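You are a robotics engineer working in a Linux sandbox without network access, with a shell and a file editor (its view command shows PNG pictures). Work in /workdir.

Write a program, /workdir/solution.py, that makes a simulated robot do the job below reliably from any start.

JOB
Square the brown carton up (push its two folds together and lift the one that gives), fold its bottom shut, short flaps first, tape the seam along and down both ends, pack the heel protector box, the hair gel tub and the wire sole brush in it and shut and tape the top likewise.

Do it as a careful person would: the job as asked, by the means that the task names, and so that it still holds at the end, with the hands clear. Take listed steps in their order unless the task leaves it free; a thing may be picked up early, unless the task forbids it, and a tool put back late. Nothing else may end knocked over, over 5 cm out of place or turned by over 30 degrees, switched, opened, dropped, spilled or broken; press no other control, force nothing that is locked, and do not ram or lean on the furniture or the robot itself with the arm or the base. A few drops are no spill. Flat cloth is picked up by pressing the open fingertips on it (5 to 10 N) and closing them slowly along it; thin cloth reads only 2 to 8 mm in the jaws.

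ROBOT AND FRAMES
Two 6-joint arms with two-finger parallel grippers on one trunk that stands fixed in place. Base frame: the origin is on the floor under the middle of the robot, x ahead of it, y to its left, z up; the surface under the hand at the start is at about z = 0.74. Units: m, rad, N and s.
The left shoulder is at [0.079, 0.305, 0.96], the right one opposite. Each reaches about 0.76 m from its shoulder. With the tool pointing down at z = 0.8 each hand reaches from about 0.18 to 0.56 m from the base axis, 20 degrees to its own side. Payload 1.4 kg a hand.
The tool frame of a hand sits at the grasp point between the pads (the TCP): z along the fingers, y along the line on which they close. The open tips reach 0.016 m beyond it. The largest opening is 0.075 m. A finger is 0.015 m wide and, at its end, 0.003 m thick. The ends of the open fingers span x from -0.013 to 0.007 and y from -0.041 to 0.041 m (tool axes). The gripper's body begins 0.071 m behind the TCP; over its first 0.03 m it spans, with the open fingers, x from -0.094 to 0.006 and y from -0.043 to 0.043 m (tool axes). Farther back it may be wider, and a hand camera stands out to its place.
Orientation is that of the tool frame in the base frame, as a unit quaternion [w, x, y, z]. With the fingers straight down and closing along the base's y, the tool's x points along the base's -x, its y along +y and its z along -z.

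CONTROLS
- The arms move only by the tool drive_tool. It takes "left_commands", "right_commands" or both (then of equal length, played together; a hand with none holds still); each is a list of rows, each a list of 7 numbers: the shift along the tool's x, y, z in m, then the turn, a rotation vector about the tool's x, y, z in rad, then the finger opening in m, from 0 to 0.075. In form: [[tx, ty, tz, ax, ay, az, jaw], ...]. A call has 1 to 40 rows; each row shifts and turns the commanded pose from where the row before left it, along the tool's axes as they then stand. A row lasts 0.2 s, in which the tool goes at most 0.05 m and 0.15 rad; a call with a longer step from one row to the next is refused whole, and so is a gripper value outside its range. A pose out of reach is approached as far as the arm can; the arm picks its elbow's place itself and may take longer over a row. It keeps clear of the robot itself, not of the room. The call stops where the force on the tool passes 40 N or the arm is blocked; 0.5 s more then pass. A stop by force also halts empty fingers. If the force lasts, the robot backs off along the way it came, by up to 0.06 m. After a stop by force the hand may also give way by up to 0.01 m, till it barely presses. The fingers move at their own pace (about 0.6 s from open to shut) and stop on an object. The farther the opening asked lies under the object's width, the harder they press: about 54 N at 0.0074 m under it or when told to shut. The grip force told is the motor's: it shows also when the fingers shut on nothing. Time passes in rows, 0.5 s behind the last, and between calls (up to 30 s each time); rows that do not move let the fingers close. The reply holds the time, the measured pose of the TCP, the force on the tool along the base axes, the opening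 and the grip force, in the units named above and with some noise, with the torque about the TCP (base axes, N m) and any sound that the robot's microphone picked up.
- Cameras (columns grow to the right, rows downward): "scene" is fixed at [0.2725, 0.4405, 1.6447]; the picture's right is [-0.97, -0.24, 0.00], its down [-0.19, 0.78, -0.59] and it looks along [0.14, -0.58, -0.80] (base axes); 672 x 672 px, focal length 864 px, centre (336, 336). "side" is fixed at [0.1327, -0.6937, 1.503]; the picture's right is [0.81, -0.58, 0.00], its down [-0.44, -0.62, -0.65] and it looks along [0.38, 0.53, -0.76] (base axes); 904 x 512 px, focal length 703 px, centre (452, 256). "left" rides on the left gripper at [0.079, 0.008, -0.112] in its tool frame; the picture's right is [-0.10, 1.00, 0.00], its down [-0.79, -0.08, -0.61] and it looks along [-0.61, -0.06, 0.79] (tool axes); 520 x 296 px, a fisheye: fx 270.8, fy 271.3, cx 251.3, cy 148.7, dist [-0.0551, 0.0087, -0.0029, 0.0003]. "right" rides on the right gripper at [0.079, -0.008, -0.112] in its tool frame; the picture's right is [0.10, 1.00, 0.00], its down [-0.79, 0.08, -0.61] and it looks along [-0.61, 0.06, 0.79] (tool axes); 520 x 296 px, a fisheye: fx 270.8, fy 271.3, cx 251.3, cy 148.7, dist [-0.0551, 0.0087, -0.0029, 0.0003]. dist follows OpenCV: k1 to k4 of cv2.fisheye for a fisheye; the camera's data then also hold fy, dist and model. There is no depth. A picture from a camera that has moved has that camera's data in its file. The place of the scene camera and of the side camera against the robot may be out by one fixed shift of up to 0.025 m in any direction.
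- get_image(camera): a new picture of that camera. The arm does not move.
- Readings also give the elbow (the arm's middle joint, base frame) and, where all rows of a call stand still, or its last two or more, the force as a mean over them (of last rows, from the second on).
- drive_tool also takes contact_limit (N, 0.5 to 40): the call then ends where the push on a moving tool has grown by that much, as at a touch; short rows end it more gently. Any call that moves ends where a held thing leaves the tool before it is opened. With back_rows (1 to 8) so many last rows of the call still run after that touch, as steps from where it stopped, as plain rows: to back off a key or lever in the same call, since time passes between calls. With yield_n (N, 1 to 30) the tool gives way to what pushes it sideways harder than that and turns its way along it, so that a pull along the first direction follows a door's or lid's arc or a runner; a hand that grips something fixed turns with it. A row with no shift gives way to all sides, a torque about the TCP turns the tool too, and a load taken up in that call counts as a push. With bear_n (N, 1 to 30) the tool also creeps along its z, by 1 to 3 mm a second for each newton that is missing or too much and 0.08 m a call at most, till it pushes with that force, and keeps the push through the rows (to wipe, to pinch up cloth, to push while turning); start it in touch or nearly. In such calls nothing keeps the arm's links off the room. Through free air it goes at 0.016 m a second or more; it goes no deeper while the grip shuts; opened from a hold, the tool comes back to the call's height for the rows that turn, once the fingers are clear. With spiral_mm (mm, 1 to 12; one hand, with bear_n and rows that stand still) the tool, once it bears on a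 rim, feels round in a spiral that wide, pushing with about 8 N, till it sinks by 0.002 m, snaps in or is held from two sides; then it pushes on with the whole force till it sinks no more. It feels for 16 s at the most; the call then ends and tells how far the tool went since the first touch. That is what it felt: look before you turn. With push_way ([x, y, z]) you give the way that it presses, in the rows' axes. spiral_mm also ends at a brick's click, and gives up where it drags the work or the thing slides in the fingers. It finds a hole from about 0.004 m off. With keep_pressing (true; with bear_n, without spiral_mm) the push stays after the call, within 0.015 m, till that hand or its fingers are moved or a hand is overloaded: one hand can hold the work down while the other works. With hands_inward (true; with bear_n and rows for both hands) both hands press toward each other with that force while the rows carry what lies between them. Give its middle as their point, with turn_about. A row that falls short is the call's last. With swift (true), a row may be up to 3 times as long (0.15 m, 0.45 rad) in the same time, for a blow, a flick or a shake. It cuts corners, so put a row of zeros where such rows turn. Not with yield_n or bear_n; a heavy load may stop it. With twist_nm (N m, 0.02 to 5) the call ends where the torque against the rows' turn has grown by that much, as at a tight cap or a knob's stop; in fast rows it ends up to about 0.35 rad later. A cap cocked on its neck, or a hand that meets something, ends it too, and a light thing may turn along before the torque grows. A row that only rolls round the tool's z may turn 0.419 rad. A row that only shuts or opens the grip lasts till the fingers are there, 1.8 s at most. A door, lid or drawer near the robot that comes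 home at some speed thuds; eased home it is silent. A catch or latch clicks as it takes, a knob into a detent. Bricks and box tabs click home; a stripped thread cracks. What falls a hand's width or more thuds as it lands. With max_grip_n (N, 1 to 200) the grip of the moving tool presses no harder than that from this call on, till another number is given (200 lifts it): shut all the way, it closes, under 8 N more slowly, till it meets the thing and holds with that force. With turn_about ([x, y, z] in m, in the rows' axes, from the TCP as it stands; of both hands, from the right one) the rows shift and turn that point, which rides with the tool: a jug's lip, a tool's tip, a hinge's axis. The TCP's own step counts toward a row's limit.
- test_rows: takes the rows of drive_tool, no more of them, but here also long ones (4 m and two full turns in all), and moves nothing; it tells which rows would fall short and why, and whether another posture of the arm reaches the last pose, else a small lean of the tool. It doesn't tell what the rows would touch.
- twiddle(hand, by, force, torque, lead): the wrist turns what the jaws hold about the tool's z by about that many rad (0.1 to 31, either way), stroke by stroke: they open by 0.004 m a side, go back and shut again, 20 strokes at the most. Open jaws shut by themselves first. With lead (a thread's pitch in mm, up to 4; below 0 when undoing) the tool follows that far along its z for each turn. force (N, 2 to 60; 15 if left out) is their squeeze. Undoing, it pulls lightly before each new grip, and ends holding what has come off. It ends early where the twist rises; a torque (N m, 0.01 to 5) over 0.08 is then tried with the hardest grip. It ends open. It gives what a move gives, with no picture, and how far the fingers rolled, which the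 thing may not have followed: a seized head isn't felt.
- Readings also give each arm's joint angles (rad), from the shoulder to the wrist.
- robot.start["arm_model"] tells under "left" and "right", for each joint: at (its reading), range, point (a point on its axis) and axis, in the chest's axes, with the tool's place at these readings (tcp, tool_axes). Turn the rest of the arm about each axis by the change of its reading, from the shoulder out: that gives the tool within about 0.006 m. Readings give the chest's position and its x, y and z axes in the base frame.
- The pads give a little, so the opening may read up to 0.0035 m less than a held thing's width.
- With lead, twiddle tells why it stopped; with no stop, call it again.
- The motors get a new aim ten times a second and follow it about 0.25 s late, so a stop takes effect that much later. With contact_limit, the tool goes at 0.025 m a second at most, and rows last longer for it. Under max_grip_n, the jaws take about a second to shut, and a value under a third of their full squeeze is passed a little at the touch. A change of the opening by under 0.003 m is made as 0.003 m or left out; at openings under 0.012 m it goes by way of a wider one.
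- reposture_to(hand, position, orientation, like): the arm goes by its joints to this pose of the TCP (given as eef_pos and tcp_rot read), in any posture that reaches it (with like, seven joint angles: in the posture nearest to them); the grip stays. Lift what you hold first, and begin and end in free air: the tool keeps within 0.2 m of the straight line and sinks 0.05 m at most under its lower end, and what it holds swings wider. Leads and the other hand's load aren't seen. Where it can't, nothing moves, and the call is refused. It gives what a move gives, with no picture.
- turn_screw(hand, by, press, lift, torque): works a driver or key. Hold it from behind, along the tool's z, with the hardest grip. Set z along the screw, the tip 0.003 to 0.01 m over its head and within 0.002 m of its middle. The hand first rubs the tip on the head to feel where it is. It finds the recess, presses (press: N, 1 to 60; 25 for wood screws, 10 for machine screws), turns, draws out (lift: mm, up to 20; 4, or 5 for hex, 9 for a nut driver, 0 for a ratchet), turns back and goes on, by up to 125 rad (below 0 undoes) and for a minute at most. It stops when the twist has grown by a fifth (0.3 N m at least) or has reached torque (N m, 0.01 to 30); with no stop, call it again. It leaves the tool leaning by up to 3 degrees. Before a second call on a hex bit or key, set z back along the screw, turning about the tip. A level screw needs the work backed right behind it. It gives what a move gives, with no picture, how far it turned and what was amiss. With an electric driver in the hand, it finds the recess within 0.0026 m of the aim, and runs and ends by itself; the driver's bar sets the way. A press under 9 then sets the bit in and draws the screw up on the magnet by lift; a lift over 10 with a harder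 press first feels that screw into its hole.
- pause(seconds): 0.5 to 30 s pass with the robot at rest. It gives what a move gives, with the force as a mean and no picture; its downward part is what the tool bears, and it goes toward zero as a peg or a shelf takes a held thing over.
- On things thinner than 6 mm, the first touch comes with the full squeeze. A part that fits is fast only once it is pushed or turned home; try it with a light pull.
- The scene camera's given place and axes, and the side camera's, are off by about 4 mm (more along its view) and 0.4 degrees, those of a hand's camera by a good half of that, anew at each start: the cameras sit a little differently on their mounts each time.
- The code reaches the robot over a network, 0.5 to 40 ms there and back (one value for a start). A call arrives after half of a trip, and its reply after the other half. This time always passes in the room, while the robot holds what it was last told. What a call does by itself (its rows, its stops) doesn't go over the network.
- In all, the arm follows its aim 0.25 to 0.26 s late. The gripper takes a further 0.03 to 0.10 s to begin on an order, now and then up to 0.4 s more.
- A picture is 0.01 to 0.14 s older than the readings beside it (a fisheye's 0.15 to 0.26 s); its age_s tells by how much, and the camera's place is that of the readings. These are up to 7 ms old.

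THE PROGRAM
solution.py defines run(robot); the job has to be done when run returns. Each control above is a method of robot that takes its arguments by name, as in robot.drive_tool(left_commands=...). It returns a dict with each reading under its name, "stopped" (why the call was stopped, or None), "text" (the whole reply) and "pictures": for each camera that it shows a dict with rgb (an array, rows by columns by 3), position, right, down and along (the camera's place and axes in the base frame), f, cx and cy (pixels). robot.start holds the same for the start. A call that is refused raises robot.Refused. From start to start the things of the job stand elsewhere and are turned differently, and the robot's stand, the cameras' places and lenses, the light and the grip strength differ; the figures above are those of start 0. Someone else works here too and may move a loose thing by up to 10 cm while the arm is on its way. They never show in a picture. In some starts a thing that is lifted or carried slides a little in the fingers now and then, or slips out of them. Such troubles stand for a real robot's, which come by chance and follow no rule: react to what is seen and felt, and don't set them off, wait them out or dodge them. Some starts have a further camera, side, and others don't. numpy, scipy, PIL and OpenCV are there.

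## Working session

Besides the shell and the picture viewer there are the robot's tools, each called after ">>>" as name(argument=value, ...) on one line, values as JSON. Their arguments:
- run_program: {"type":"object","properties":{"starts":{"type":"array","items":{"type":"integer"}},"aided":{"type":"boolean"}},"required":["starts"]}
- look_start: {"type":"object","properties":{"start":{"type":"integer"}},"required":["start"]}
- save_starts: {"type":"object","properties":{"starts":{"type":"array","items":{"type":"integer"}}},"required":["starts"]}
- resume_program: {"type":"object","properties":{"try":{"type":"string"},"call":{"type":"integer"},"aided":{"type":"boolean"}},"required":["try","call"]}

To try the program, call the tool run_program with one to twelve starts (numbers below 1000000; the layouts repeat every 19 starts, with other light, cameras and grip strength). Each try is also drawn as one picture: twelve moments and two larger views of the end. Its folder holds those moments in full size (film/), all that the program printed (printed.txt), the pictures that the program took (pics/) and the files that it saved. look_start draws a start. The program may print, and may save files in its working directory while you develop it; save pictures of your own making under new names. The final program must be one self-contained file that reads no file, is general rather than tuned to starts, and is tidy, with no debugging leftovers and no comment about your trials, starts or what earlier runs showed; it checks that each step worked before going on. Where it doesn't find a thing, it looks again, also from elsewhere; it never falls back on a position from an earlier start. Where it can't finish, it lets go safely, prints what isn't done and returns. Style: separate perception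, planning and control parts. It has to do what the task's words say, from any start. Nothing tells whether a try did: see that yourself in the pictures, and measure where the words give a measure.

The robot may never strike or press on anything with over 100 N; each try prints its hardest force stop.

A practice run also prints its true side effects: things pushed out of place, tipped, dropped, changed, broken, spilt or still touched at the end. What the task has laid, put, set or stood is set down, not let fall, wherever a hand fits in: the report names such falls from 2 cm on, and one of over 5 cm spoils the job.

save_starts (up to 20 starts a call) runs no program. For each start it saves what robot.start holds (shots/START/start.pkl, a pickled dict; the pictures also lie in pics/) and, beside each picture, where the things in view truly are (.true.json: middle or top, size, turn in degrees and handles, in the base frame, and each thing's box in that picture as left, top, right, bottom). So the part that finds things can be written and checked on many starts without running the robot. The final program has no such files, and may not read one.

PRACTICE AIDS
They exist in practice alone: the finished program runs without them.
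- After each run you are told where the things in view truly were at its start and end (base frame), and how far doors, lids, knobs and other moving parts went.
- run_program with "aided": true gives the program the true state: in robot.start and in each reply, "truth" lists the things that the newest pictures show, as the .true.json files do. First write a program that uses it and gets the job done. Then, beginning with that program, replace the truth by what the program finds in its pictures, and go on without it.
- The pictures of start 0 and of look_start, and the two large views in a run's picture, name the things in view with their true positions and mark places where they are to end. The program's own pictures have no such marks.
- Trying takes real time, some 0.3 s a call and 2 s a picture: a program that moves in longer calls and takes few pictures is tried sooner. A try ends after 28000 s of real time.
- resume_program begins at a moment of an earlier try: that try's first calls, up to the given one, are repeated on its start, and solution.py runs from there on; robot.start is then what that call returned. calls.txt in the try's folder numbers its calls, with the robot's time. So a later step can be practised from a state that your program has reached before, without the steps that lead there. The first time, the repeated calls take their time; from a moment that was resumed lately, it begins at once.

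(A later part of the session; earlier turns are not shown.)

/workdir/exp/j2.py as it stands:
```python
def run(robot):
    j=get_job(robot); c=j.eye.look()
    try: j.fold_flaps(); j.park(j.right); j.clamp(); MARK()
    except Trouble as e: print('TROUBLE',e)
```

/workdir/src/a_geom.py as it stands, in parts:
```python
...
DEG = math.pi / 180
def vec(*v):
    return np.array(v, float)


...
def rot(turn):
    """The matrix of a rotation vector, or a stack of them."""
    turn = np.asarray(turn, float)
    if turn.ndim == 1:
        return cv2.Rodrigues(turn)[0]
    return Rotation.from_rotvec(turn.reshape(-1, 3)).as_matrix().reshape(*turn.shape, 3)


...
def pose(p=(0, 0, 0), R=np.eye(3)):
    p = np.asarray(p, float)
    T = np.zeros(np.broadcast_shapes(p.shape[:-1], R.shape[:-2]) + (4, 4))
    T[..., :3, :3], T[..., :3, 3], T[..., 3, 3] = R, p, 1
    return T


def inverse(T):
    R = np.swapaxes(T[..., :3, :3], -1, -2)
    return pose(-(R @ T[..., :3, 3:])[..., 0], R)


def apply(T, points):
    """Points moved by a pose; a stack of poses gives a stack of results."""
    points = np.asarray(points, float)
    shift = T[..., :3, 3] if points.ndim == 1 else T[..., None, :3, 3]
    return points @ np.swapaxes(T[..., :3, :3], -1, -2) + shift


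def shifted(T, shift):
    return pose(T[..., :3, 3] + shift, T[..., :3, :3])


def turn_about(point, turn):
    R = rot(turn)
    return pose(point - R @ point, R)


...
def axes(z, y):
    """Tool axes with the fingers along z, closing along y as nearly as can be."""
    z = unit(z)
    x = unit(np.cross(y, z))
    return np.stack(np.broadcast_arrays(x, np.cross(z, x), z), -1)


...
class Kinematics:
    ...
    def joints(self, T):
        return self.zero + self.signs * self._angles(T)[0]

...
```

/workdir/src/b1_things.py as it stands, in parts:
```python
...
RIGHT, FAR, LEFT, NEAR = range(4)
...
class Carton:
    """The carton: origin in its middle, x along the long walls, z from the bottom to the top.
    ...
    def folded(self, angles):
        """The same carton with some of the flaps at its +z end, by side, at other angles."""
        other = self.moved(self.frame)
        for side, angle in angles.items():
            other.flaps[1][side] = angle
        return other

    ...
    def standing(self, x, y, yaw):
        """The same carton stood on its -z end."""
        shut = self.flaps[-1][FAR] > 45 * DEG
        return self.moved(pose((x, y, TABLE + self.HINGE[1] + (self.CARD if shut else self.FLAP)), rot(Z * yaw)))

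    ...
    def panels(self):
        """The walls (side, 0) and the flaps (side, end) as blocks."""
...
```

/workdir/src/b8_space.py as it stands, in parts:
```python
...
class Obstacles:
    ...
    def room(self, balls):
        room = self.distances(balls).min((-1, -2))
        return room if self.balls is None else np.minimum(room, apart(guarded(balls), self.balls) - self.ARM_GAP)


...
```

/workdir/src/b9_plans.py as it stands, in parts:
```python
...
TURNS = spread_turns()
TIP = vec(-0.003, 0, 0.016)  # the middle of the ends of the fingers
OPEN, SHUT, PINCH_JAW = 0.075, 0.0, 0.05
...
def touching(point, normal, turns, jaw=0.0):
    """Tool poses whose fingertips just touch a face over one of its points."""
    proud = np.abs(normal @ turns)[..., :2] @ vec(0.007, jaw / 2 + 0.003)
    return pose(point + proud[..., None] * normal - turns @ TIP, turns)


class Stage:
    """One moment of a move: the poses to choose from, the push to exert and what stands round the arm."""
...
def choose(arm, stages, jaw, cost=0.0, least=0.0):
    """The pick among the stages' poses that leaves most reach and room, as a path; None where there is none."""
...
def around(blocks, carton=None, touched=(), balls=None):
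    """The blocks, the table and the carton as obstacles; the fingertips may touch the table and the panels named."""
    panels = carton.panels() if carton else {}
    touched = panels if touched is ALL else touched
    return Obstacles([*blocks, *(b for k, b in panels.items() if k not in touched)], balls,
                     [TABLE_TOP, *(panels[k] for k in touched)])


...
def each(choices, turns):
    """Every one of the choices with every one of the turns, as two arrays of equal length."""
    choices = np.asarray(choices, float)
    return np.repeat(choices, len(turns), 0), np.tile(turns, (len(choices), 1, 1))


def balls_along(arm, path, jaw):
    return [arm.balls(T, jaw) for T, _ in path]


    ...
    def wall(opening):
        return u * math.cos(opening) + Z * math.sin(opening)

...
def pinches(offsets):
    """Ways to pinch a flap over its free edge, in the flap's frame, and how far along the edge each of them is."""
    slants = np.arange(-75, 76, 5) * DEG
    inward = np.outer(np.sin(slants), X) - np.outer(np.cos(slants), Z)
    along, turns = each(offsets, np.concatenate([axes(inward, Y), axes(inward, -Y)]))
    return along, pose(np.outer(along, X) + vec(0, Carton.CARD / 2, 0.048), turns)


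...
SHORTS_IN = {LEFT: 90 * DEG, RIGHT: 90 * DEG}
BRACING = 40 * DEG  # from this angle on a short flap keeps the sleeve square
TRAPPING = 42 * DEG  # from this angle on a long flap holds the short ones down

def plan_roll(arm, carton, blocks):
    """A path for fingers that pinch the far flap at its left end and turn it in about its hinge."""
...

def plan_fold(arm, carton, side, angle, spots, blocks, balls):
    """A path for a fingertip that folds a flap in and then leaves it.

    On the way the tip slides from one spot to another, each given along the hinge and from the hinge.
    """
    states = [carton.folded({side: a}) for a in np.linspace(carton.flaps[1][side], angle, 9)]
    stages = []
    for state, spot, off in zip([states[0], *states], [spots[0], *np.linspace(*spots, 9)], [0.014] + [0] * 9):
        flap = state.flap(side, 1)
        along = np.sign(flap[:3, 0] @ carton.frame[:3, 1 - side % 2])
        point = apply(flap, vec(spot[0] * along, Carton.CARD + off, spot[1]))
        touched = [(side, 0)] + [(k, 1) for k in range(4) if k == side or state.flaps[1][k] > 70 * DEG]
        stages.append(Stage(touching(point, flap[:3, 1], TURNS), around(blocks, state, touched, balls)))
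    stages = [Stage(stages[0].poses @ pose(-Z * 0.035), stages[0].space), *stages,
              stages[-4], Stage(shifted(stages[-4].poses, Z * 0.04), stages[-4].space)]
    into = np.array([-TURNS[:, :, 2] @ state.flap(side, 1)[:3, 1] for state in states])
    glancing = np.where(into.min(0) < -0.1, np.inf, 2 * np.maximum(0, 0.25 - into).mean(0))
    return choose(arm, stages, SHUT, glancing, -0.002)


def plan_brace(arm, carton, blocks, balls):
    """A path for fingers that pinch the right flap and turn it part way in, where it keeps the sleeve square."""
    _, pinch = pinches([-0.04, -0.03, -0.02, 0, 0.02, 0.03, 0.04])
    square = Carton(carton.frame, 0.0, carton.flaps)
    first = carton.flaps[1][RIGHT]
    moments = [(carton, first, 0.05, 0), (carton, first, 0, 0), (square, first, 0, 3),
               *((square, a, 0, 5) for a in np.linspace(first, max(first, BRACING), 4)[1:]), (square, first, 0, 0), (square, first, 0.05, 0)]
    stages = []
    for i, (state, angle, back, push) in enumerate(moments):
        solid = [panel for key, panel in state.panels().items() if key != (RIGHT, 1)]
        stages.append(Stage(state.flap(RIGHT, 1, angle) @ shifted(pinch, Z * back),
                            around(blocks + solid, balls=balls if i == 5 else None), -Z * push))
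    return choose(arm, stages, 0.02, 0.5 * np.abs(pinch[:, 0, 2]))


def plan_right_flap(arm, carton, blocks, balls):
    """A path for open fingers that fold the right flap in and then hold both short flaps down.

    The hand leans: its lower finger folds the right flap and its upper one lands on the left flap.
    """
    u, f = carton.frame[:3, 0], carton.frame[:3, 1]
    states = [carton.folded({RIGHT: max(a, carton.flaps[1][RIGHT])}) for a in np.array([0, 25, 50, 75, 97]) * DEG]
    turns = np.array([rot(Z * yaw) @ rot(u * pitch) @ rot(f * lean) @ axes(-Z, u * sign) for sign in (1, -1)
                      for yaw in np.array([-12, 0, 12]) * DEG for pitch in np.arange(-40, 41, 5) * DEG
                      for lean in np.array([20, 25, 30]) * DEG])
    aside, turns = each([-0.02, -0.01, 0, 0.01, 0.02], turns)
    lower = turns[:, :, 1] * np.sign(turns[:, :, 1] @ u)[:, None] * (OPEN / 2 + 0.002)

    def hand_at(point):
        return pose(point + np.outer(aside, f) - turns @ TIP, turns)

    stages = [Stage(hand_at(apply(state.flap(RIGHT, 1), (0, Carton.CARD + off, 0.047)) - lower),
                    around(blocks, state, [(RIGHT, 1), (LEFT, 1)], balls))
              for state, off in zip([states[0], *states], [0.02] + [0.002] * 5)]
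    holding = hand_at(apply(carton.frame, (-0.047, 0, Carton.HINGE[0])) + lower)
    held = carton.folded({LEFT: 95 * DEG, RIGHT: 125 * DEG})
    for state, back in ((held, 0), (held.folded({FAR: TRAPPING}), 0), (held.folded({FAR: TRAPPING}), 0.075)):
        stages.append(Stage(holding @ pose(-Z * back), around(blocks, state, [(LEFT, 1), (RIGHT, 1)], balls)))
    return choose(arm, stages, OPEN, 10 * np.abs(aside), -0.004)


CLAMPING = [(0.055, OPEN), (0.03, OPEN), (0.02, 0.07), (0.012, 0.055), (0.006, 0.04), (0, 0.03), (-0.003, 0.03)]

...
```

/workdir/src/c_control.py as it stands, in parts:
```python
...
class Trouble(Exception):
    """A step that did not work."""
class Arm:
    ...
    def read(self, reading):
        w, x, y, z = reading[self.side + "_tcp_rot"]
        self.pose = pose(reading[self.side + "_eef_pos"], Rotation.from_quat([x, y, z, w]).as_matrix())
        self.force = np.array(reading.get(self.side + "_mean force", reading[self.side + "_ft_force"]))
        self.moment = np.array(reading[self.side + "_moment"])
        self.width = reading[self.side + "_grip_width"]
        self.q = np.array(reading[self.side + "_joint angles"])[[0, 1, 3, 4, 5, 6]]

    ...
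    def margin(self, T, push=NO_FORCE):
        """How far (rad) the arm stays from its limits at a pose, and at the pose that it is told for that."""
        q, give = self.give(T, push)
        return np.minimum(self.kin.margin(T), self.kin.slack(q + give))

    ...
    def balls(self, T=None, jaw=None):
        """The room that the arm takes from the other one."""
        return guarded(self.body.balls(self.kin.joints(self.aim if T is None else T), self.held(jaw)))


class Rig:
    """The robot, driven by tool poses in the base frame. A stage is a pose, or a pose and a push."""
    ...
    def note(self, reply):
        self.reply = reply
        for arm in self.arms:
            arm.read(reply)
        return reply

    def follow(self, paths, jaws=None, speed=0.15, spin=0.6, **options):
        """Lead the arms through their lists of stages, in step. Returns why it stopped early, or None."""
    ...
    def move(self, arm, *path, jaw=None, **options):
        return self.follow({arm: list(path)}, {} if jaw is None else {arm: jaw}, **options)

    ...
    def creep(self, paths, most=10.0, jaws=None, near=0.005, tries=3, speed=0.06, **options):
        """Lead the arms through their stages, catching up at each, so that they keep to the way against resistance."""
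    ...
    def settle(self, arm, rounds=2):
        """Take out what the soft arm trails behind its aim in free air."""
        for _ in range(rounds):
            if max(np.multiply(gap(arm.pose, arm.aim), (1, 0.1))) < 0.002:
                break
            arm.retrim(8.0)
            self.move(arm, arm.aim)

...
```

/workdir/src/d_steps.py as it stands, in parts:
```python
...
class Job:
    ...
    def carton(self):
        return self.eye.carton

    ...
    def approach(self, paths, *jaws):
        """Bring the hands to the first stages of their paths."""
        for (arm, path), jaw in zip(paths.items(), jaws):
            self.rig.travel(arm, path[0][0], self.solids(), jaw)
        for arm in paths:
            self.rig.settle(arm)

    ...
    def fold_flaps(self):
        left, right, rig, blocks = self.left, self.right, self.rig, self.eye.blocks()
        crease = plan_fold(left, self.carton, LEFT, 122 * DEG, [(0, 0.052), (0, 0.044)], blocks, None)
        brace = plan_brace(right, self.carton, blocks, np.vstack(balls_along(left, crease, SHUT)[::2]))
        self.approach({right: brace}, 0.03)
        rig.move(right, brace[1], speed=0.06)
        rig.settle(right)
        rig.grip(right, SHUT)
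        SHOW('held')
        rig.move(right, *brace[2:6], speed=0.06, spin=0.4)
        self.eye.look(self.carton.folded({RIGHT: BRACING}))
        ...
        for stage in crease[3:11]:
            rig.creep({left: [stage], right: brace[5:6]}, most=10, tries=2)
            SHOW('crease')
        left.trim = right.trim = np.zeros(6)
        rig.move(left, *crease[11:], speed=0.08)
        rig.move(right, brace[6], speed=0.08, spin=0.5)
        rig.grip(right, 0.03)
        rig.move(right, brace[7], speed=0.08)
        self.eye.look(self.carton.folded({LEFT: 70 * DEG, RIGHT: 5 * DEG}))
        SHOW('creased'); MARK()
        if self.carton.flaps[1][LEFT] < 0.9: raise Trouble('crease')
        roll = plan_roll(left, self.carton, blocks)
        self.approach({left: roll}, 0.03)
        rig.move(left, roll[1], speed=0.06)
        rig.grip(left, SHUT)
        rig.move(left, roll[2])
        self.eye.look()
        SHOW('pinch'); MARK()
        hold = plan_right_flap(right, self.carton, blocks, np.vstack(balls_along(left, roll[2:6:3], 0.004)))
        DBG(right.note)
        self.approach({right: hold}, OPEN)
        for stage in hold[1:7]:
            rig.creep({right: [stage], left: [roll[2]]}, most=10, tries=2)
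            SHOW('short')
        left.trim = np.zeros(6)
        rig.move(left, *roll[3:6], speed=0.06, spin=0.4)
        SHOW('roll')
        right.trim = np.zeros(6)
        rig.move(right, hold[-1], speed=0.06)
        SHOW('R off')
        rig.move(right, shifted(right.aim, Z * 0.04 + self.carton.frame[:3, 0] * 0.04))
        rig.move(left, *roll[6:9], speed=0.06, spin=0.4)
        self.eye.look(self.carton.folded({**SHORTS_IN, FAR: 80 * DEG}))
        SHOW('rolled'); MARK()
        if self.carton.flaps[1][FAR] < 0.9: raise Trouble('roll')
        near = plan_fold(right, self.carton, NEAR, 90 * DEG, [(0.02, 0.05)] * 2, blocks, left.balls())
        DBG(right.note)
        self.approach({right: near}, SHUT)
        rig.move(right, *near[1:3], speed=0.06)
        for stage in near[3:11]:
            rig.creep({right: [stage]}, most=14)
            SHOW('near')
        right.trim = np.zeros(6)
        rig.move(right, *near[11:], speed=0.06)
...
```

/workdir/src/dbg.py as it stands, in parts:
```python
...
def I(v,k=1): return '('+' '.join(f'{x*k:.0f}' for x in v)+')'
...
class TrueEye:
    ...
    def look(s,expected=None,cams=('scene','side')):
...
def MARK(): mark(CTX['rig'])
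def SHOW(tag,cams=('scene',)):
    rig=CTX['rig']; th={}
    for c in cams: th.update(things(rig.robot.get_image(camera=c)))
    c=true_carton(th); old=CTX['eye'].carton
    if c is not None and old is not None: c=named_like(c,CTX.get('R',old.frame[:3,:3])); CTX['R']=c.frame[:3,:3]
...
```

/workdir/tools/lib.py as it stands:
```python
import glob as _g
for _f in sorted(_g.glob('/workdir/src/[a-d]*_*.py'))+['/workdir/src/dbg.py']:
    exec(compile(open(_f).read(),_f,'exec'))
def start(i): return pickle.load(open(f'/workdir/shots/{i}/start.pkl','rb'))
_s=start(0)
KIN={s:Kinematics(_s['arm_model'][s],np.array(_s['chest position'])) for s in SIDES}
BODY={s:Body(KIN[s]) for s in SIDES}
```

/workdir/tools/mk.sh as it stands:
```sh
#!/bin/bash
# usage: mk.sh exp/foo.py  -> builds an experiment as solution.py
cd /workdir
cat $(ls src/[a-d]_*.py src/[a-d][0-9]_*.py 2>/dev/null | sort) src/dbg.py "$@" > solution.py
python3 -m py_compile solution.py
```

```bash
cd /workdir
python3 - <<'E'
s=open('src/b9_plans.py').read()
old=s[s.index("def plan_fold("):s.index("CLAMPING = ")]
new='''def plan_fold(arm, carton, side, spots, blocks, balls):
    """A path for a fingertip that folds a flap in and then leaves it.

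    Each spot is an angle of the flap, with the tip's place along the hinge and its distance from the hinge.
    """
    angles = np.linspace(min(carton.flaps[1][side], spots[-1][0]), spots[-1][0], 9)
    stages, into = [], []
    for angle, off in zip([angles[0], *angles], [0.014] + [0] * 9):
        state = carton.folded({side: angle})
        flap = state.flap(side, 1)
        x, z = (np.interp(angle, *np.transpose(spots)[[0, k]]) for k in (1, 2))
        point = apply(flap, vec(x * np.sign(flap[:3, 0] @ carton.frame[:3, 1 - side % 2]), Carton.CARD + off, z))
        touched = [(side, 0)] + [(k, 1) for k in range(4) if k in (side, FAR) or state.flaps[1][k] > 70 * DEG]
        stages.append(Stage(touching(point, flap[:3, 1], TURNS), around(blocks, state, touched, balls)))
        into.append(-TURNS[:, :, 2] @ flap[:3, 1])
    stages = [Stage(stages[0].poses @ pose(-Z * 0.035), stages[0].space), *stages,
              stages[-4], Stage(shifted(stages[-4].poses, Z * 0.04), stages[-4].space)]
    glancing = np.where(np.min(into, 0) < -0.1, np.inf, 2 * np.maximum(0, 0.25 - np.array(into)).mean(0))
    return choose(arm, stages, SHUT, glancing, -0.002)


def plan_far_hold(arm, carton, blocks, balls):
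    """A path for fingers that pinch the far flap from above and press the carton on the table."""
    _, pinch = pinches([-0.08, -0.07, -0.06, -0.04, 0.04, 0.06, 0.07, 0.08])
    space = around(blocks + [panel for key, panel in carton.panels().items() if key != (FAR, 1)], balls=balls)
    flap = carton.flap(FAR, 1)
    grip = flap @ shifted(pinch, -Z * 0.004)
    above = turn_about(apply(flap, Z * Carton.FLAP), carton.frame[:3, 0] * 14 * DEG) @ shifted(grip, Z * 0.05)
    return choose(arm, [Stage(above, space), Stage(grip, space), Stage(grip, space, -Z * 7)], 0.03, 0.5 * np.abs(pinch[:, 0, 2]))


def plan_right_flap(arm, carton, blocks, balls):
    """A path for open fingers that fold the right flap in and then hold both short flaps down.

    The hand leans: its lower finger folds the right flap and its upper one lands on the left flap.
    """
    u, f = carton.frame[:3, 0], carton.frame[:3, 1]
    turns = np.array([rot(Z * yaw) @ rot(u * pitch) @ rot(f * lean) @ axes(-Z, u * sign) for sign in (1, -1)
                      for yaw in np.array([-12, -6, 0, 6, 12]) * DEG for pitch in np.arange(-10, 51, 5) * DEG
                      for lean in np.array([20, 25, 30]) * DEG])
    aside, turns = each([-0.02, -0.01, 0, 0.01, 0.02], turns)
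    lower = turns[:, :, 1] * np.sign(turns[:, :, 1] @ u)[:, None] * (OPEN / 2 + 0.002)
    stages = []
    for angle, off, corner in ((0, 0.02, 1), (0, 0, 1), (20, 0, 1), (40, 0, 1), (60, 0, 1), (80, 0, 0.6), (97, 0, 0.2)):
        state = carton.folded({RIGHT: max(angle * DEG, carton.flaps[1][RIGHT])})
        flap = state.flap(RIGHT, 1)
        along = flap[:3, 0] * np.sign(flap[:3, 0] @ f)
        point = apply(flap, (0, Carton.CARD + 0.002 + off, 0.047)) + np.outer(corner * (CORNER - 0.003) + (1 - corner) * aside, along)
        stages.append(Stage(pose(point - lower - turns @ TIP, turns), around(blocks, state, [(RIGHT, 1), (LEFT, 1), (FAR, 1)], balls)))
    holding = pose(apply(carton.frame, (-0.047, 0, Carton.HINGE[0])) + np.outer(aside, f) + lower - turns @ TIP, turns)
    held = carton.folded({LEFT: 95 * DEG, RIGHT: 125 * DEG})
    for state, back in ((held, 0), (held.folded({FAR: TRAPPING}), 0), (held.folded({FAR: TRAPPING}), 0.075)):
        stages.append(Stage(holding @ pose(-Z * back), around(blocks, state, [(LEFT, 1), (RIGHT, 1)], balls)))
    return choose(arm, stages, OPEN, 10 * np.abs(aside), -0.004)


'''
s=s.replace(old,new).replace("BRACING = 40 * DEG  # from this angle on a short flap keeps the sleeve square\n","""CORNER = 0.054  # a short flap is pushed so far from its middle, next to the held far wall, or the sleeve shears and jams it
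LEFT_SPOTS = [(55 * DEG, CORNER, 0.05), (132 * DEG, 0.02, 0.044)]
NEAR_SPOTS = [(90 * DEG, 0.02, 0.05)]
""")
open('src/b9_plans.py','w').write(s)
s=open('src/d_steps.py').read()
old=s[s.index("        crease = plan_fold(left"):s.index("        self.eye.look(self.carton.folded({LEFT: 70")]
new='''        crease = plan_fold(left, self.carton, LEFT, LEFT_SPOTS, blocks, None)
        hold = plan_far_hold(right, self.carton, blocks, np.vstack(balls_along(left, crease, SHUT)[::2]))
        self.approach({right: hold}, 0.03)
        rig.move(right, hold[1], speed=0.06)
        rig.settle(right)
        rig.grip(right, SHUT)
        rig.move(right, hold[2])
        self.eye.look()
        SHOW('held'); MARK()
        crease = plan_fold(left, self.carton, LEFT, LEFT_SPOTS, blocks, right.balls())
        self.approach({left: crease}, SHUT)
        rig.move(left, crease[1], speed=0.06)
        rig.settle(left)
        for stage in crease[3:11]:
            rig.creep({left: [stage], right: hold[2:]}, most=10, tries=2)
            SHOW('crease')
        left.trim = right.trim = np.zeros(6)
        rig.follow({left: crease[11:], right: hold[1:2]}, speed=0.08)
        rig.grip(right, 0.03)
        rig.move(right, hold[0], speed=0.08)
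'''
s=s.replace(old,new).replace("folded({LEFT: 70 * DEG, RIGHT: 5 * DEG})","folded({LEFT: 78 * DEG})").replace("NEAR, 90 * DEG, [(0.02, 0.05)] * 2,","NEAR, NEAR_SPOTS,")
s=s.replace("for stage in hold[1:7]:","for stage in hold[2:8]:").replace("        left.trim = np.zeros(6)\n        rig.move(left, *roll[3:6]","        if max(abs(right.lag)) > 0.015: raise Trouble('jam')\n        left.trim = np.zeros(6)\n        rig.move(left, *roll[3:6]")
open('src/d_steps.py','w').write(s)
E
cat > tmp/t.py <<'E'
exec(open('/workdir/tools/lib.py').read())
import time
class Rb: start=start(15)
rig=Rig(Rb); L,R=rig.arms
def show(a,p,c):
    T=c.frame[:3,:3].T@p[1][0][:3,:3]; return f"z{I(T[:,2],100)} x{I(T[:,0],100)} at{I(apply(inverse(c.frame),apply(p[1][0],TIP)),1000)}"
for x,y,yaw in ((0.40,-0.22,-56),(0.40,-0.16,-56),(0.42,-0.2,-70),(0.38,-0.24,-50)):
    c=Carton(np.eye(4),8*DEG).standing(x,y,yaw*DEG); t=time.time()
    p=plan_fold(L,c,LEFT,LEFT_SPOTS,[],None); print(x,y,yaw,'crease',p and (L.note,show(L,p,c)))
    q=plan_far_hold(R,c,[],np.vstack(balls_along(L,p,0)[::2])); print('   hold',q and (R.note,show(R,q,c)))
    c=c.folded({LEFT:80*DEG}); c.skew=0.04; r=plan_roll(L,c,[])
    b=np.vstack(balls_along(L,r[2:6:3],0.004)); q=plan_right_flap(R,c,[],b); print('   right',q and (R.note,show(R,q,c)))
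E
python3 tmp/t.py
```

```text
0.4 -0.22 -56 crease ((0.46, 0.0137, 0.0137), 'z(55 22 -81) x(-81 -12 -58) at(-116 57 94)')
   hold None
   right ((0.41, 0.0005, 0.0015), 'z(-29 50 -81) x(-9 -86 -50) at(70 48 103)')
0.4 -0.16 -56 crease ((0.8, 0.0137, 0.0137), 'z(55 22 -81) x(-81 -12 -58) at(-116 57 94)')
   hold None
   right ((0.52, 0.0005, 0.0015), 'z(-29 50 -81) x(-9 -86 -50) at(70 48 103)')
0.42 -0.2 -70 crease ((0.5, 0.0137, 0.0137), 'z(56 19 -81) x(-81 -11 -58) at(-116 57 94)')
   hold ((0.09, 0.0091, 0.0091), 'z(0 0 -100) x(100 0 0) at(86 66 76)')
   right ((0.62, 0.0005, 0.0015), 'z(-29 50 -81) x(-9 -86 -50) at(70 48 103)')
0.38 -0.24 -50 crease ((0.39, 0.0139, 0.0139), 'z(57 16 -81) x(-82 -4 -58) at(-116 57 94)')
   hold ((0.14, 0.0017, 0.0017), 'z(9 -0 -100) x(-100 0 -9) at(93 66 77)')
   right ((0.31, 0.0005, 0.0015), 'z(-29 50 -81) x(-9 -86 -50) at(70 48 103)')
```

```bash
cd /workdir; python3 - <<'E'
s=open('src/b9_plans.py').read()
old=s[s.index("def plan_far_hold("):s.index("def plan_right_flap(")]
new='''def plan_far_hold(arm, carton, blocks):
    """A path for fingers that pinch the right end of the far flap from above and press the carton on the table."""
    flap = carton.flap(FAR, 1)
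    _, pinch = pinches([0.077 * np.sign(flap[:3, 0] @ carton.frame[:3, 0])])
    space = around(blocks + [panel for key, panel in carton.panels().items() if key != (FAR, 1)])
    grip = flap @ shifted(pinch, -Z * 0.004)
    above = turn_about(apply(flap, Z * Carton.FLAP), carton.frame[:3, 0] * 14 * DEG) @ shifted(grip, Z * 0.05)
    return choose(arm, [Stage(above, space), Stage(grip, space), Stage(grip, space, -Z * 7)], 0.03,
                  2 * grip[:, :3, 2] @ carton.frame[:3, 0])


'''
s=s.replace(old,new)
open('src/b9_plans.py','w').write(s)
s=open('src/d_steps.py').read()
s=s.replace('''        crease = plan_fold(left, self.carton, LEFT, LEFT_SPOTS, blocks, None)
        hold = plan_far_hold(right, self.carton, blocks, np.vstack(balls_along(left, crease, SHUT)[::2]))
''','''        hold = plan_far_hold(right, self.carton, blocks)
''')
open('src/d_steps.py','w').write(s)
E
cat > tmp/t.py <<'E'
exec(open('/workdir/tools/lib.py').read())
import time
class Rb: start=start(15)
rig=Rig(Rb); L,R=rig.arms
def show(a,p,c):
    T=c.frame[:3,:3].T@p[1][0][:3,:3]; return f"z{I(T[:,2],100)} x{I(T[:,0],100)} at{I(apply(inverse(c.frame),apply(p[1][0],TIP)),1000)}"
for x,y,yaw in ((0.40,-0.22,-56),(0.40,-0.16,-56),(0.42,-0.2,-70),(0.38,-0.24,-50),(0.39,-0.22,-56),(0.41,-0.23,-54)):
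    c=Carton(np.eye(4),8*DEG).standing(x,y,yaw*DEG); t=time.time()
    q=plan_far_hold(R,c,[]); print(x,y,yaw,'hold',q and (R.note,show(R,q,c)))
    p=q and plan_fold(L,c,LEFT,LEFT_SPOTS,[],R.balls(q[1][0],0.004)); print('    crease',p and (L.note,show(L,p,c)))
E
python3 tmp/t.py
```

```text
0.4 -0.22 -56 hold ((0.05, 0.0175, 0.0175), 'z(0 0 -100) x(100 0 0) at(83 66 76)')
    crease ((0.94, 0.0132, 0.0132), 'z(69 16 -71) x(-72 13 -68) at(-115 57 94)')
0.4 -0.16 -56 hold ((0.1, 0.0175, 0.0175), 'z(0 0 -100) x(100 0 0) at(83 66 76)')
    crease ((1.14, 0.0132, 0.0132), 'z(69 16 -71) x(-72 13 -68) at(-115 57 94)')
0.42 -0.2 -70 hold ((0.09, 0.0175, 0.0175), 'z(0 0 -100) x(100 0 0) at(83 66 76)')
    crease ((0.93, 0.013, 0.0134), 'z(69 15 -71) x(-72 15 -67) at(-115 57 94)')
0.38 -0.24 -50 hold ((0.31, 0.0074, 0.0138), 'z(26 -0 -97) x(-97 -0 -26) at(93 66 78)')
    crease ((1.15, 0.0131, 0.0131), 'z(79 18 -59) x(-60 0 -80) at(-115 57 94)')
0.39 -0.22 -56 hold ((0.06, 0.0175, 0.0175), 'z(0 0 -100) x(100 0 0) at(83 66 76)')
    crease ((0.97, 0.0132, 0.0132), 'z(69 16 -71) x(-72 13 -68) at(-115 57 94)')
0.41 -0.23 -54 hold ((0.06, 0.0167, 0.0167), 'z(17 -0 -98) x(98 0 17) at(86 66 76)')
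    crease ((1.1, 0.0125, 0.0125), 'z(77 23 -59) x(-60 -4 -80) at(-115 57 94)')
```

```bash
cd /workdir; python3 - <<'E'
s=open('src/b9_plans.py').read()
s=s.replace('''Stage(grip, space, -Z * 7)], 0.03,
                  2 * grip[:, :3, 2] @ carton.frame[:3, 0])''','''Stage(grip, space, -Z * 7)], 0.03)''')
open('src/b9_plans.py','w').write(s)
E
python3 tmp/t.py | cut -c1-70; tools/mk.sh exp/j2.py
```

```text
0.4 -0.22 -56 hold ((0.18, 0.0147, 0.0175), 'z(34 -0 -94) x(94 -0 34) 
    crease ((1.12, 0.0068, 0.0068), 'z(77 26 -59) x(-51 -31 -80) at(-1
0.4 -0.16 -56 hold ((0.29, 0.0147, 0.0175), 'z(34 -0 -94) x(94 -0 34) 
    crease ((0.93, 0.0109, 0.0109), 'z(77 26 -59) x(-51 -31 -80) at(-1
0.42 -0.2 -70 hold ((0.26, 0.0138, 0.0175), 'z(42 -0 -91) x(91 0 42) a
    crease ((1.15, 0.0033, 0.0034), 'z(76 28 -59) x(-9 -85 -52) at(-11
0.38 -0.24 -50 hold ((0.38, 0.0089, 0.0138), 'z(34 0 -94) x(-94 0 -34)
    crease ((1.15, 0.0131, 0.0131), 'z(79 18 -59) x(-60 0 -80) at(-115
0.39 -0.22 -56 hold ((0.21, 0.0138, 0.0175), 'z(42 -0 -91) x(91 -0 42)
    crease ((0.94, 0.0029, 0.0029), 'z(69 42 -59) x(-5 -78 -62) at(-11
0.41 -0.23 -54 hold ((0.34, 0.0084, 0.0167), 'z(42 0 -91) x(-91 -0 -42
    crease ((1.1, 0.0125, 0.0125), 'z(77 23 -59) x(-60 -4 -80) at(-115
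```

>>> resume_program(try="050_start0", call=97, aided=true)

```text
start 0: the program ran to its end; ended at 124 s after 49 calls; force stops 0; side effects: carton left bottom is still touched; picture: runs/055_start0/film.png
truly, at the start (base frame, m): brown carton middle [0.43, -0.27, 0.742], turned -58.0 degrees; heel protector box middle [0.326, 0.103, 0.764], turned -165.0 degrees; brown carton inside top [0.394, -0.292, 0.808], turned -58.0 degrees; hair gel tub middle [0.406, 0.044, 0.766], turned -168.0 degrees; wire sole brush middle [0.383, -0.042, 0.761], turned -171.0 degrees; brown carton front bottom flap middle [0.361, -0.312, 0.742], turned to 0.0 degrees (shut 90.0, open 0.0); brown carton left bottom flap middle [0.346, -0.28, 0.748], turned to 0.0 degrees (shut 90.0, open 0.0); brown carton back bottom flap middle [0.429, -0.423, 0.75], turned to 0.0 degrees (shut 90.0, open 0.0); brown carton left wall middle [0.412, -0.24, 0.748], turned to 2.0 degrees (shut 90.0, open 0.0); brown carton back wall middle [0.498, -0.381, 0.75], turned to 178.0 degrees (shut 90.0, open 0.0); brown carton left top flap middle [0.478, -0.199, 0.748], turned to 0.0 degrees (shut 90.0, open 0.0); brown carton front top flap middle [0.499, -0.227, 0.742], turned to 0.0 degrees (shut 90.0, open 0.0); brown carton back top flap middle [0.567, -0.338, 0.75], turned to 0.0 degrees (shut 90.0, open 0.0); red tape gun middle [0.46, -0.673, 0.769], turned 5.0 degrees; goods board middle [0.366, 0.038, 0.744], turned -168.0 degrees; carton leaflet middle [0.785, -0.317, 0.873], turned -107.0 degrees
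truly, at the end (base frame, m): brown carton middle [0.349, -0.301, 0.854], turned -49.0 degrees; heel protector box middle [0.326, 0.103, 0.764], turned -165.0 degrees; brown carton inside top [0.399, -0.257, 0.896], turned -49.0 degrees; hair gel tub middle [0.406, 0.044, 0.766], turned -168.0 degrees; wire sole brush middle [0.379, -0.013, 0.761], turned -175.0 degrees; brown carton left bottom flap middle [0.342, -0.194, 0.931], turned to 1.5 degrees (shut 90.0, open 0.0); brown carton back bottom flap middle [0.469, -0.239, 0.935], turned to -1.5 degrees (shut 90.0, open 0.0); brown carton right bottom flap middle [0.476, -0.347, 0.931], turned to -0.1 degrees (shut 90.0, open 0.0); brown carton left wall middle [0.342, -0.193, 0.854], turned to 75.6 degrees (shut 90.0, open 0.0); brown carton back wall middle [0.468, -0.239, 0.854], turned to 104.4 degrees (shut 90.0, open 0.0); brown carton front bottom flap middle [0.349, -0.301, 0.935], turned to -1.4 degrees (shut 90.0, open 0.0); brown carton right wall middle [0.476, -0.347, 0.854], turned to 75.6 degrees (shut 90.0, open 0.0); brown carton left top flap middle [0.341, -0.193, 0.777], turned to -1.4 degrees (shut 90.0, open 0.0); brown carton back top flap middle [0.468, -0.239, 0.773], turned to -0.3 degrees (shut 90.0, open 0.0); brown carton front top flap middle [0.35, -0.3, 0.773], turned to 1.3 degrees (shut 90.0, open 0.0); brown carton right top flap middle [0.476, -0.347, 0.777], turned to -0.0 degrees (shut 90.0, open 0.0)
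truly, parts that move: brown carton front bottom flap turns from 90 (shut) to 0 (open) degrees: 0 at the start, -3.7 to 0 on the way, -1.4 at the end; brown carton left bottom flap turns from 90 (shut) to 0 (open) degrees: 0 at the start, 0 to 11.8 on the way, 1.5 at the end; brown carton back bottom flap turns from 90 (shut) to 0 (open) degrees: 0 at the start, -2.8 to 1 on the way, -1.5 at the end; brown carton left wall turns from 90 (shut) to 0 (open) degrees: 2 at the start, 2 to 81.4 on the way, 75.6 at the end; brown carton back wall turns from 90 (shut) to 0 (open) degrees: 178 at the start, 98.6 to 178 on the way, 104.4 at the end; brown carton left top flap turns from 90 (shut) to 0 (open) degrees: 0 at the start, -2.1 to 1.2 on the way, -1.4 at the end; brown carton front top flap turns from 90 (shut) to 0 (open) degrees: 0 at the start, 0 to 9 on the way, 1.3 at the end; brown carton back top flap turns from 90 (shut) to 0 (open) degrees: 0 at the start, -7.2 to 0.1 on the way, -0.3 at the end
resume at [88.      0.4269 -0.1425  0.9872  0.2397 -0.5483  0.9977] nearest 0.0015620499351813898
[held] c(402 -227 854) yaw-55 z(0 0 100) sk9 +(-0 -0 0 0) -(-0 0 1 2) L(3 3 -0)(1 -0 1) R(-1 2 -1)(-2 1 5)
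MARK  t 98.0 call 111
[crease] c(398 -230 854) yaw-54 z(0 -0 100) sk10 +(-0 -1 6 0) -(-0 -2 1 1) L(0 7 -4)(0 2 -1) R(-4 0 -1)(-1 1 6)
[crease] c(401 -234 854) yaw-55 z(0 0 100) sk13 +(-0 -0 8 0) -(-0 -2 1 1) L(0 11 -9)(-4 11 -1) R(-1 -7 -1)(-1 -5 7)
[crease] c(401 -237 854) yaw-55 z(0 0 100) sk16 +(-0 -1 8 -0) -(-0 -2 1 1) L(-2 15 -15)(-5 14 -1) R(2 -10 -1)(0 -9 6)
[crease] c(403 -241 854) yaw-54 z(0 0 100) sk20 +(-0 -1 10 -1) -(-0 -2 1 1) L(1 15 -12)(-5 15 1) R(6 -14 -1)(0 -12 4)
[crease] c(402 -245 854) yaw-52 z(0 0 100) sk23 +(-0 -1 11 -2) -(-0 -4 1 3) L(1 14 -6)(-3 19 5) R(5 -17 -1)(5 -16 4)
[crease] c(399 -252 854) yaw-51 z(-0 1 100) sk29 +(-0 -2 12 -3) -(-0 -5 -0 6) L(3 5 6)(-3 16 10) R(5 -27 -0)(3 -20 3)
[crease] c(399 -255 854) yaw-51 z(-0 1 100) sk31 +(-0 -2 12 -4) -(-0 -5 -1 7) L(10 1 16)(-8 25 14) R(6 -32 0)(8 -20 1)
[crease] c(396 -259 855) yaw-52 z(-1 2 100) sk32 +(-0 -3 11 -4) -(-0 -7 -2 9) L(16 -5 26)(-5 22 14) R(2 -37 2)(10 -21 2)
[creased] c(409 -270 854) yaw-49 z(0 0 100) sk14 +(-0 -2 2 -1) -(-0 -0 -1 1) L(-0 6 -19)(2 -3 -2) R(-0 1 -2)(-5 -1 -3)
MARK  t 123.7 call 146
TROUBLE crease
```

```bash
cd /workdir
python3 - <<'E'
s=open('src/b9_plans.py').read(); o=open('runs/054_start0/solution.py').read()
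s=s.replace(s[s.index("def plan_far_hold("):s.index("def plan_right_flap(")],o[o.index("def plan_brace("):o.index("def plan_right_flap(")])
s=s.replace(s[s.index("CORNER = 0.054"):s.index("NEAR_SPOTS")],'''BRACING = 50 * DEG  # from this angle on a short flap keeps the sleeve square
LEFT_SPOTS = [(60 * DEG, 0, 0.052), (136 * DEG, 0, 0.046)]
''')
s=s.replace("corner * (CORNER - 0.003)","corner * 0.03").replace("if k in (side, FAR) or state","if k == side or state").replace("[(RIGHT, 1), (LEFT, 1), (FAR, 1)], balls","[(RIGHT, 1), (LEFT, 1)], balls")
s=s.replace("its upper one lands on the left flap.\n","its upper one lands on the left flap. It starts near the far\n    wall, which is held, or the sleeve would shear and jam the flap.\n")
open('src/b9_plans.py','w').write(s)
s=open('src/d_steps.py').read()
old=s[s.index("        hold = plan_far_hold"):s.index("        self.eye.look(self.carton.folded({LEFT: 78")]
new='''        crease = plan_fold(left, self.carton, LEFT, LEFT_SPOTS, blocks, None)
        brace = plan_brace(right, self.carton, blocks, np.vstack(balls_along(left, crease, SHUT)[::2]))
        self.approach({right: brace}, 0.03)
        rig.move(right, brace[1], speed=0.06)
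        rig.settle(right)
        rig.grip(right, SHUT)
        rig.move(right, *brace[2:6], speed=0.06, spin=0.4)
        self.eye.look(self.carton.folded({RIGHT: BRACING}))
        SHOW('braced'); MARK()
        crease = plan_fold(left, self.carton, LEFT, LEFT_SPOTS, blocks, right.balls())
        self.approach({left: crease}, SHUT)
        rig.move(left, *crease[1:3], speed=0.06)
        for stage in crease[3:11]:
            rig.creep({left: [stage], right: brace[5:6]}, most=12, tries=2)
            SHOW('crease')
        left.trim = right.trim = np.zeros(6)
        rig.move(left, *crease[11:], speed=0.08)
        rig.move(right, brace[6], speed=0.08, spin=0.5)
        rig.grip(right, 0.03)
        rig.move(right, brace[7], speed=0.08)
'''
s=s.replace(old,new).replace("folded({LEFT: 78 * DEG})","folded({LEFT: 78 * DEG, RIGHT: 18 * DEG})")
open('src/d_steps.py','w').write(s)
E
cat > tmp/t.py <<'E'
exec(open('/workdir/tools/lib.py').read())
import time
class Rb: start=start(15)
rig=Rig(Rb); L,R=rig.arms
def show(a,p,c):
    T=c.frame[:3,:3].T@p[1][0][:3,:3]; return f"z{I(T[:,2],100)} x{I(T[:,0],100)} at{I(apply(inverse(c.frame),apply(p[1][0],TIP)),1000)}"
for x,y,yaw in ((0.40,-0.22,-56),(0.40,-0.16,-56),(0.42,-0.2,-70),(0.38,-0.24,-50)):
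    c=Carton(np.eye(4),8*DEG).standing(x,y,yaw*DEG); t=time.time()
    p=plan_fold(L,c,LEFT,LEFT_SPOTS,[],None); print(x,y,yaw,'crease',p and (L.note,show(L,p,c)))
    q=plan_brace(R,c,[],np.vstack(balls_along(L,p,0)[::2])); print('   brace',q and (R.note,show(R,q,c)))
    c=c.folded({LEFT:80*DEG,RIGHT:18*DEG}); c.skew=0.04; r=plan_roll(L,c,[])
    b=np.vstack(balls_along(L,r[2:6:3],0.004)); q=plan_right_flap(R,c,[],b); print('   right',q and (R.note,show(R,q,c)))
E
python3 tmp/t.py
```

```text
0.4 -0.22 -56 crease ((0.61, 0.0171, 0.0171), 'z(57 -13 -81) x(-76 28 -58) at(-123 3 96)')
   brace None
   right ((0.44, 0.0005, 0.0015), 'z(-29 50 -81) x(-9 -86 -50) at(54 28 102)')
0.4 -0.16 -56 crease ((0.51, 0.0171, 0.0171), 'z(44 -9 -89) x(-89 5 -45) at(-124 3 96)')
   brace None
   right ((0.55, 0.0005, 0.0015), 'z(-29 50 -81) x(-9 -86 -50) at(54 28 102)')
0.42 -0.2 -70 crease ((0.95, 0.0166, 0.0166), 'z(71 -2 -71) x(-70 -18 -69) at(-123 3 96)')
   brace None
   right ((0.64, 0.0005, 0.0015), 'z(-29 50 -81) x(-9 -86 -50) at(54 28 102)')
0.38 -0.24 -50 crease ((0.94, 0.0169, 0.0169), 'z(70 -9 -71) x(-69 13 -71) at(-122 3 96)')
   brace None
   right ((0.33, 0.0005, 0.0015), 'z(-29 50 -81) x(-9 -86 -50) at(54 28 102)')
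```

```bash
cd /workdir; cat > tmp/t.py <<'E'
exec(open('/workdir/tools/lib.py').read())
import time
class Rb: start=start(15)
rig=Rig(Rb); L,R=rig.arms
def show(a,p,c):
    T=c.frame[:3,:3].T@p[1][0][:3,:3]; return f"z{I(T[:,2],100)} x{I(T[:,0],100)} at{I(apply(inverse(c.frame),apply(p[1][0],TIP)),1000)}"
for BRACING in (40*DEG,45*DEG,50*DEG):
  for x,y,yaw in ((0.40,-0.22,-56),(0.40,-0.16,-56),(0.38,-0.24,-50)):
    c=Carton(np.eye(4),8*DEG).standing(x,y,yaw*DEG); t=time.time()
    q=plan_brace(R,c,[],None); print(round(BRACING/DEG),x,y,yaw,'brace',q and (R.note,show(R,q,c)))
    c.skew=0.04
    p=q and plan_fold(L,c,LEFT,LEFT_SPOTS,[],R.balls(q[5][0],0.004)); print('    crease',p and (L.note,show(L,p,c)))
E
python3 tmp/t.py
```

```text
40 0.4 -0.22 -56 brace ((0.47, 0.0217, 0.0217), 'z(6 42 -91) x(-13 -90 -42) at(103 9 79)')
    crease None
40 0.4 -0.16 -56 brace ((0.51, 0.0217, 0.0217), 'z(6 42 -91) x(-13 -90 -42) at(103 9 79)')
    crease None
40 0.38 -0.24 -50 brace ((0.43, 0.0217, 0.0217), 'z(6 42 -91) x(-13 -90 -42) at(103 9 79)')
    crease ((0.87, -0.0017, -0.0017), 'z(65 -49 -59) x(13 83 -54) at(-120 1 96)')
45 0.4 -0.22 -56 brace ((0.47, 0.0176, 0.0176), 'z(6 42 -91) x(-13 -90 -42) at(103 9 79)')
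    crease None
45 0.4 -0.16 -56 brace ((0.51, 0.0176, 0.0176), 'z(6 42 -91) x(-13 -90 -42) at(103 9 79)')
    crease None
45 0.38 -0.24 -50 brace ((0.43, 0.0176, 0.0176), 'z(6 42 -91) x(-13 -90 -42) at(103 9 79)')
    crease None
50 0.4 -0.22 -56 brace ((0.28, 0.0142, 0.0142), 'z(4 26 -97) x(-13 -96 -26) at(100 -13 78)')
    crease None
50 0.4 -0.16 -56 brace ((0.3, 0.0142, 0.0142), 'z(4 26 -97) x(-13 -96 -26) at(100 -13 78)')
    crease None
50 0.38 -0.24 -50 brace ((0.43, 0.0141, 0.0142), 'z(6 42 -91) x(-13 -90 -42) at(103 9 79)')
    crease None
```

```bash
cd /workdir; cat > tmp/t.py <<'E'
exec(open('/workdir/tools/lib.py').read())
import time
class Rb: start=start(15)
rig=Rig(Rb); L,R=rig.arms
def show(a,T,c):
    Q=c.frame[:3,:3].T@T[:3,:3]; return f"z{I(Q[:,2],100)} x{I(Q[:,0],100)} at{I(apply(inverse(c.frame),apply(T,TIP)),1000)}"
c=Carton(np.eye(4),2*DEG).standing(0.40,-0.22,-56*DEG)
al,pinch=pinches([-0.04,-0.02,0,0.02,0.04]); solid=[p for k,p in c.panels().items() if k!=(RIGHT,1)]
for br in (42,50):
  G=c.flap(RIGHT,1,br*DEG)@pinch; G0=c.flap(RIGHT,1,0)@pinch
  m=np.minimum(R.margin(G,-Z*5),R.margin(G0)); room=around(solid).room(R.body.balls(R.kin.joints(G),R.held(0.01)))
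  ok=np.flatnonzero((m>0.15)&(room>0.003))
  for end,r in ((128,0.04),(136,0.035)):
    res=[]
    for i in ok[::2]:
        p=plan_fold(L,c,LEFT,[(60*DEG,0.015,0.052),(end*DEG,0.015,r)],[],R.balls(G[i],0.004))
        if p: res.append((round(min(L.note[1],room[i]),4),L.note[1],round(m[i],2),show(R,G[i],c),show(L,p[1][0],c)))
    print(br,end,len(ok))
    for x in sorted(res)[::-1][:3]: print('  ',x)
E
time python3 tmp/t.py | sed 's/np.float64//g'
```

```text
42 128 23
   (0.0076, 0.0076, (0.59), 'z(50 69 -53) x(45 -72 -53) at(77 34 74)', 'z(77 26 -59) x(-9 -86 -50) at(-119 16 96)')
   ((0.0066), 0.0129, (0.45), 'z(41 81 -43) x(53 -59 -61) at(75 36 76)', 'z(77 26 -59) x(-39 -53 -75) at(-121 16 96)')
   (0.0045, 0.0045, (0.75), 'z(57 55 -61) x(35 -83 -43) at(78 32 73)', 'z(77 26 -59) x(8 -95 -31) at(-120 16 96)')
42 136 23
   (0.0067, 0.0067, (0.59), 'z(50 69 -53) x(45 -72 -53) at(77 34 74)', 'z(69 42 -59) x(31 -91 -28) at(-121 16 96)')
   ((0.0066), 0.0087, (0.45), 'z(41 81 -43) x(53 -59 -61) at(75 36 76)', 'z(63 32 -71) x(26 -94 -20) at(-121 16 96)')
   ((0.004), 0.0047, (0.6), 'z(53 62 -57) x(40 -78 -48) at(77 13 73)', 'z(69 16 -71) x(20 -98 -2) at(-121 16 96)')
50 128 14
   (0.0003, 0.0003, (0.59), 'z(61 62 -49) x(47 -78 -41) at(73 34 70)', 'z(80 9 -59) x(16 -99 7) at(-120 16 96)')
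   (-0.0001, -0.0001, (0.44), 'z(52 75 -41) x(56 -66 -49) at(72 35 71)', 'z(80 9 -59) x(16 -99 7) at(-120 16 96)')
   (-0.0002, -0.0002, (0.51), 'z(61 62 -49) x(47 -78 -41) at(73 14 70)', 'z(80 9 -59) x(16 -99 7) at(-120 16 96)')
50 136 14
   (0.0009, 0.0009, (0.44), 'z(52 75 -41) x(56 -66 -49) at(72 35 71)', 'z(71 -2 -71) x(13 -98 15) at(-120 16 96)')
   (-0.0, -0.0, (0.51), 'z(61 62 -49) x(47 -78 -41) at(73 14 70)', 'z(71 -2 -71) x(13 -98 15) at(-120 16 96)')
real	0m8.948s
user	0m7.602s
sys	0m1.336s
```

```bash
cd /workdir; python3 - <<'E'
s=open('src/b9_plans.py').read()
old=s[s.index("def plan_brace("):s.index("def plan_right_flap(")]
new='''def plan_brace(arm, carton, blocks):
    """A path for fingers that pinch the right flap and turn it part way in, where it keeps the sleeve square.

    The hand slants far to the near side, to leave room for the other one.
    """
    _, pinch = pinches([0.025 * np.sign(carton.flap(RIGHT, 1)[:3, 0] @ carton.frame[:3, 1])])
    square = Carton(carton.frame, 0.0, carton.flaps)
    first = carton.flaps[1][RIGHT]
    moments = [(carton, first, 0.05, 0), (carton, first, 0, 0), (square, first, 0, 3),
               *((square, a, 0, 5) for a in np.linspace(first, max(first, BRACING), 4)[1:]),
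               (square, max(first, 12 * DEG), 0, 0), (square, max(first, 12 * DEG), 0.05, 0)]
    stages = []
    for state, angle, back, push in moments:
        solid = [panel for key, panel in state.panels().items() if key != (RIGHT, 1)]
        stages.append(Stage(state.flap(RIGHT, 1, angle) @ shifted(pinch, Z * back), around(blocks + solid), -Z * push))
    return choose(arm, stages, 0.02, 10 * np.abs(stages[2].poses[:, :3, 2] @ carton.frame[:3, 1] - 0.8))


'''
s=s.replace(old,new).replace("BRACING = 50","BRACING = 42").replace("LEFT_SPOTS = [(60 * DEG, 0, 0.052), (136 * DEG, 0, 0.046)]","LEFT_SPOTS = [(50 * DEG, 0.012, 0.052), (134 * DEG, 0.012, 0.04)]")
open('src/b9_plans.py','w').write(s)
s=open('src/d_steps.py').read()
s=s.replace('''        crease = plan_fold(left, self.carton, LEFT, LEFT_SPOTS, blocks, None)
        brace = plan_brace(right, self.carton, blocks, np.vstack(balls_along(left, crease, SHUT)[::2]))
''','''        brace = plan_brace(right, self.carton, blocks)
''')
open('src/d_steps.py','w').write(s)
E
cat > tmp/t.py <<'E'
exec(open('/workdir/tools/lib.py').read())
import time
class Rb: start=start(15)
rig=Rig(Rb); L,R=rig.arms
def show(a,p,c):
    T=c.frame[:3,:3].T@p[1][0][:3,:3]; return f"z{I(T[:,2],100)} x{I(T[:,0],100)} at{I(apply(inverse(c.frame),apply(p[1][0],TIP)),1000)}"
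for x,y,yaw in ((0.40,-0.22,-56),(0.40,-0.16,-56),(0.38,-0.24,-50),(0.42,-0.2,-66),(0.41,-0.23,-60)):
    c=Carton(np.eye(4),8*DEG).standing(x,y,yaw*DEG); t=time.time()
    q=plan_brace(R,c,[]); print(round(BRACING/DEG),x,y,yaw,'brace',q and (R.note,show(R,q,c)))
    c.skew=0.04
    p=q and plan_fold(L,c,LEFT,LEFT_SPOTS,[],R.balls(q[5][0],0.004)); print('    crease',p and (L.note,show(L,p,c)))
E
python3 tmp/t.py; tools/mk.sh exp/j2.py
```

```text
42 0.4 -0.22 -56 brace ((0.52, 0.0137, 0.016), 'z(11 76 -64) x(-9 -64 -77) at(107 39 84)')
    crease ((0.46, 0.0065, 0.0065), 'z(61 -36 -71) x(18 93 -31) at(-120 13 96)')
42 0.4 -0.16 -56 brace ((0.6, 0.0137, 0.0159), 'z(11 76 -64) x(-9 -64 -77) at(107 39 84)')
    crease ((0.35, 0.006, 0.006), 'z(61 -36 -71) x(18 93 -31) at(-120 13 96)')
42 0.38 -0.24 -50 brace ((0.44, 0.0137, 0.016), 'z(11 76 -64) x(-9 -64 -77) at(107 39 84)')
    crease ((0.82, 0.0069, 0.0069), 'z(73 34 -59) x(-14 -77 -62) at(-120 13 96)')
42 0.42 -0.2 -66 brace ((0.63, 0.0137, 0.0159), 'z(11 76 -64) x(-9 -64 -77) at(107 39 84)')
    crease ((0.99, 0.0056, 0.0056), 'z(71 39 -59) x(6 -87 -50) at(-120 13 96)')
42 0.41 -0.23 -60 brace ((0.55, 0.0137, 0.0159), 'z(11 76 -64) x(-9 -64 -77) at(107 39 84)')
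    crease ((1.11, 0.0086, 0.0086), 'z(75 31 -59) x(-20 -74 -64) at(-120 13 96)')
```

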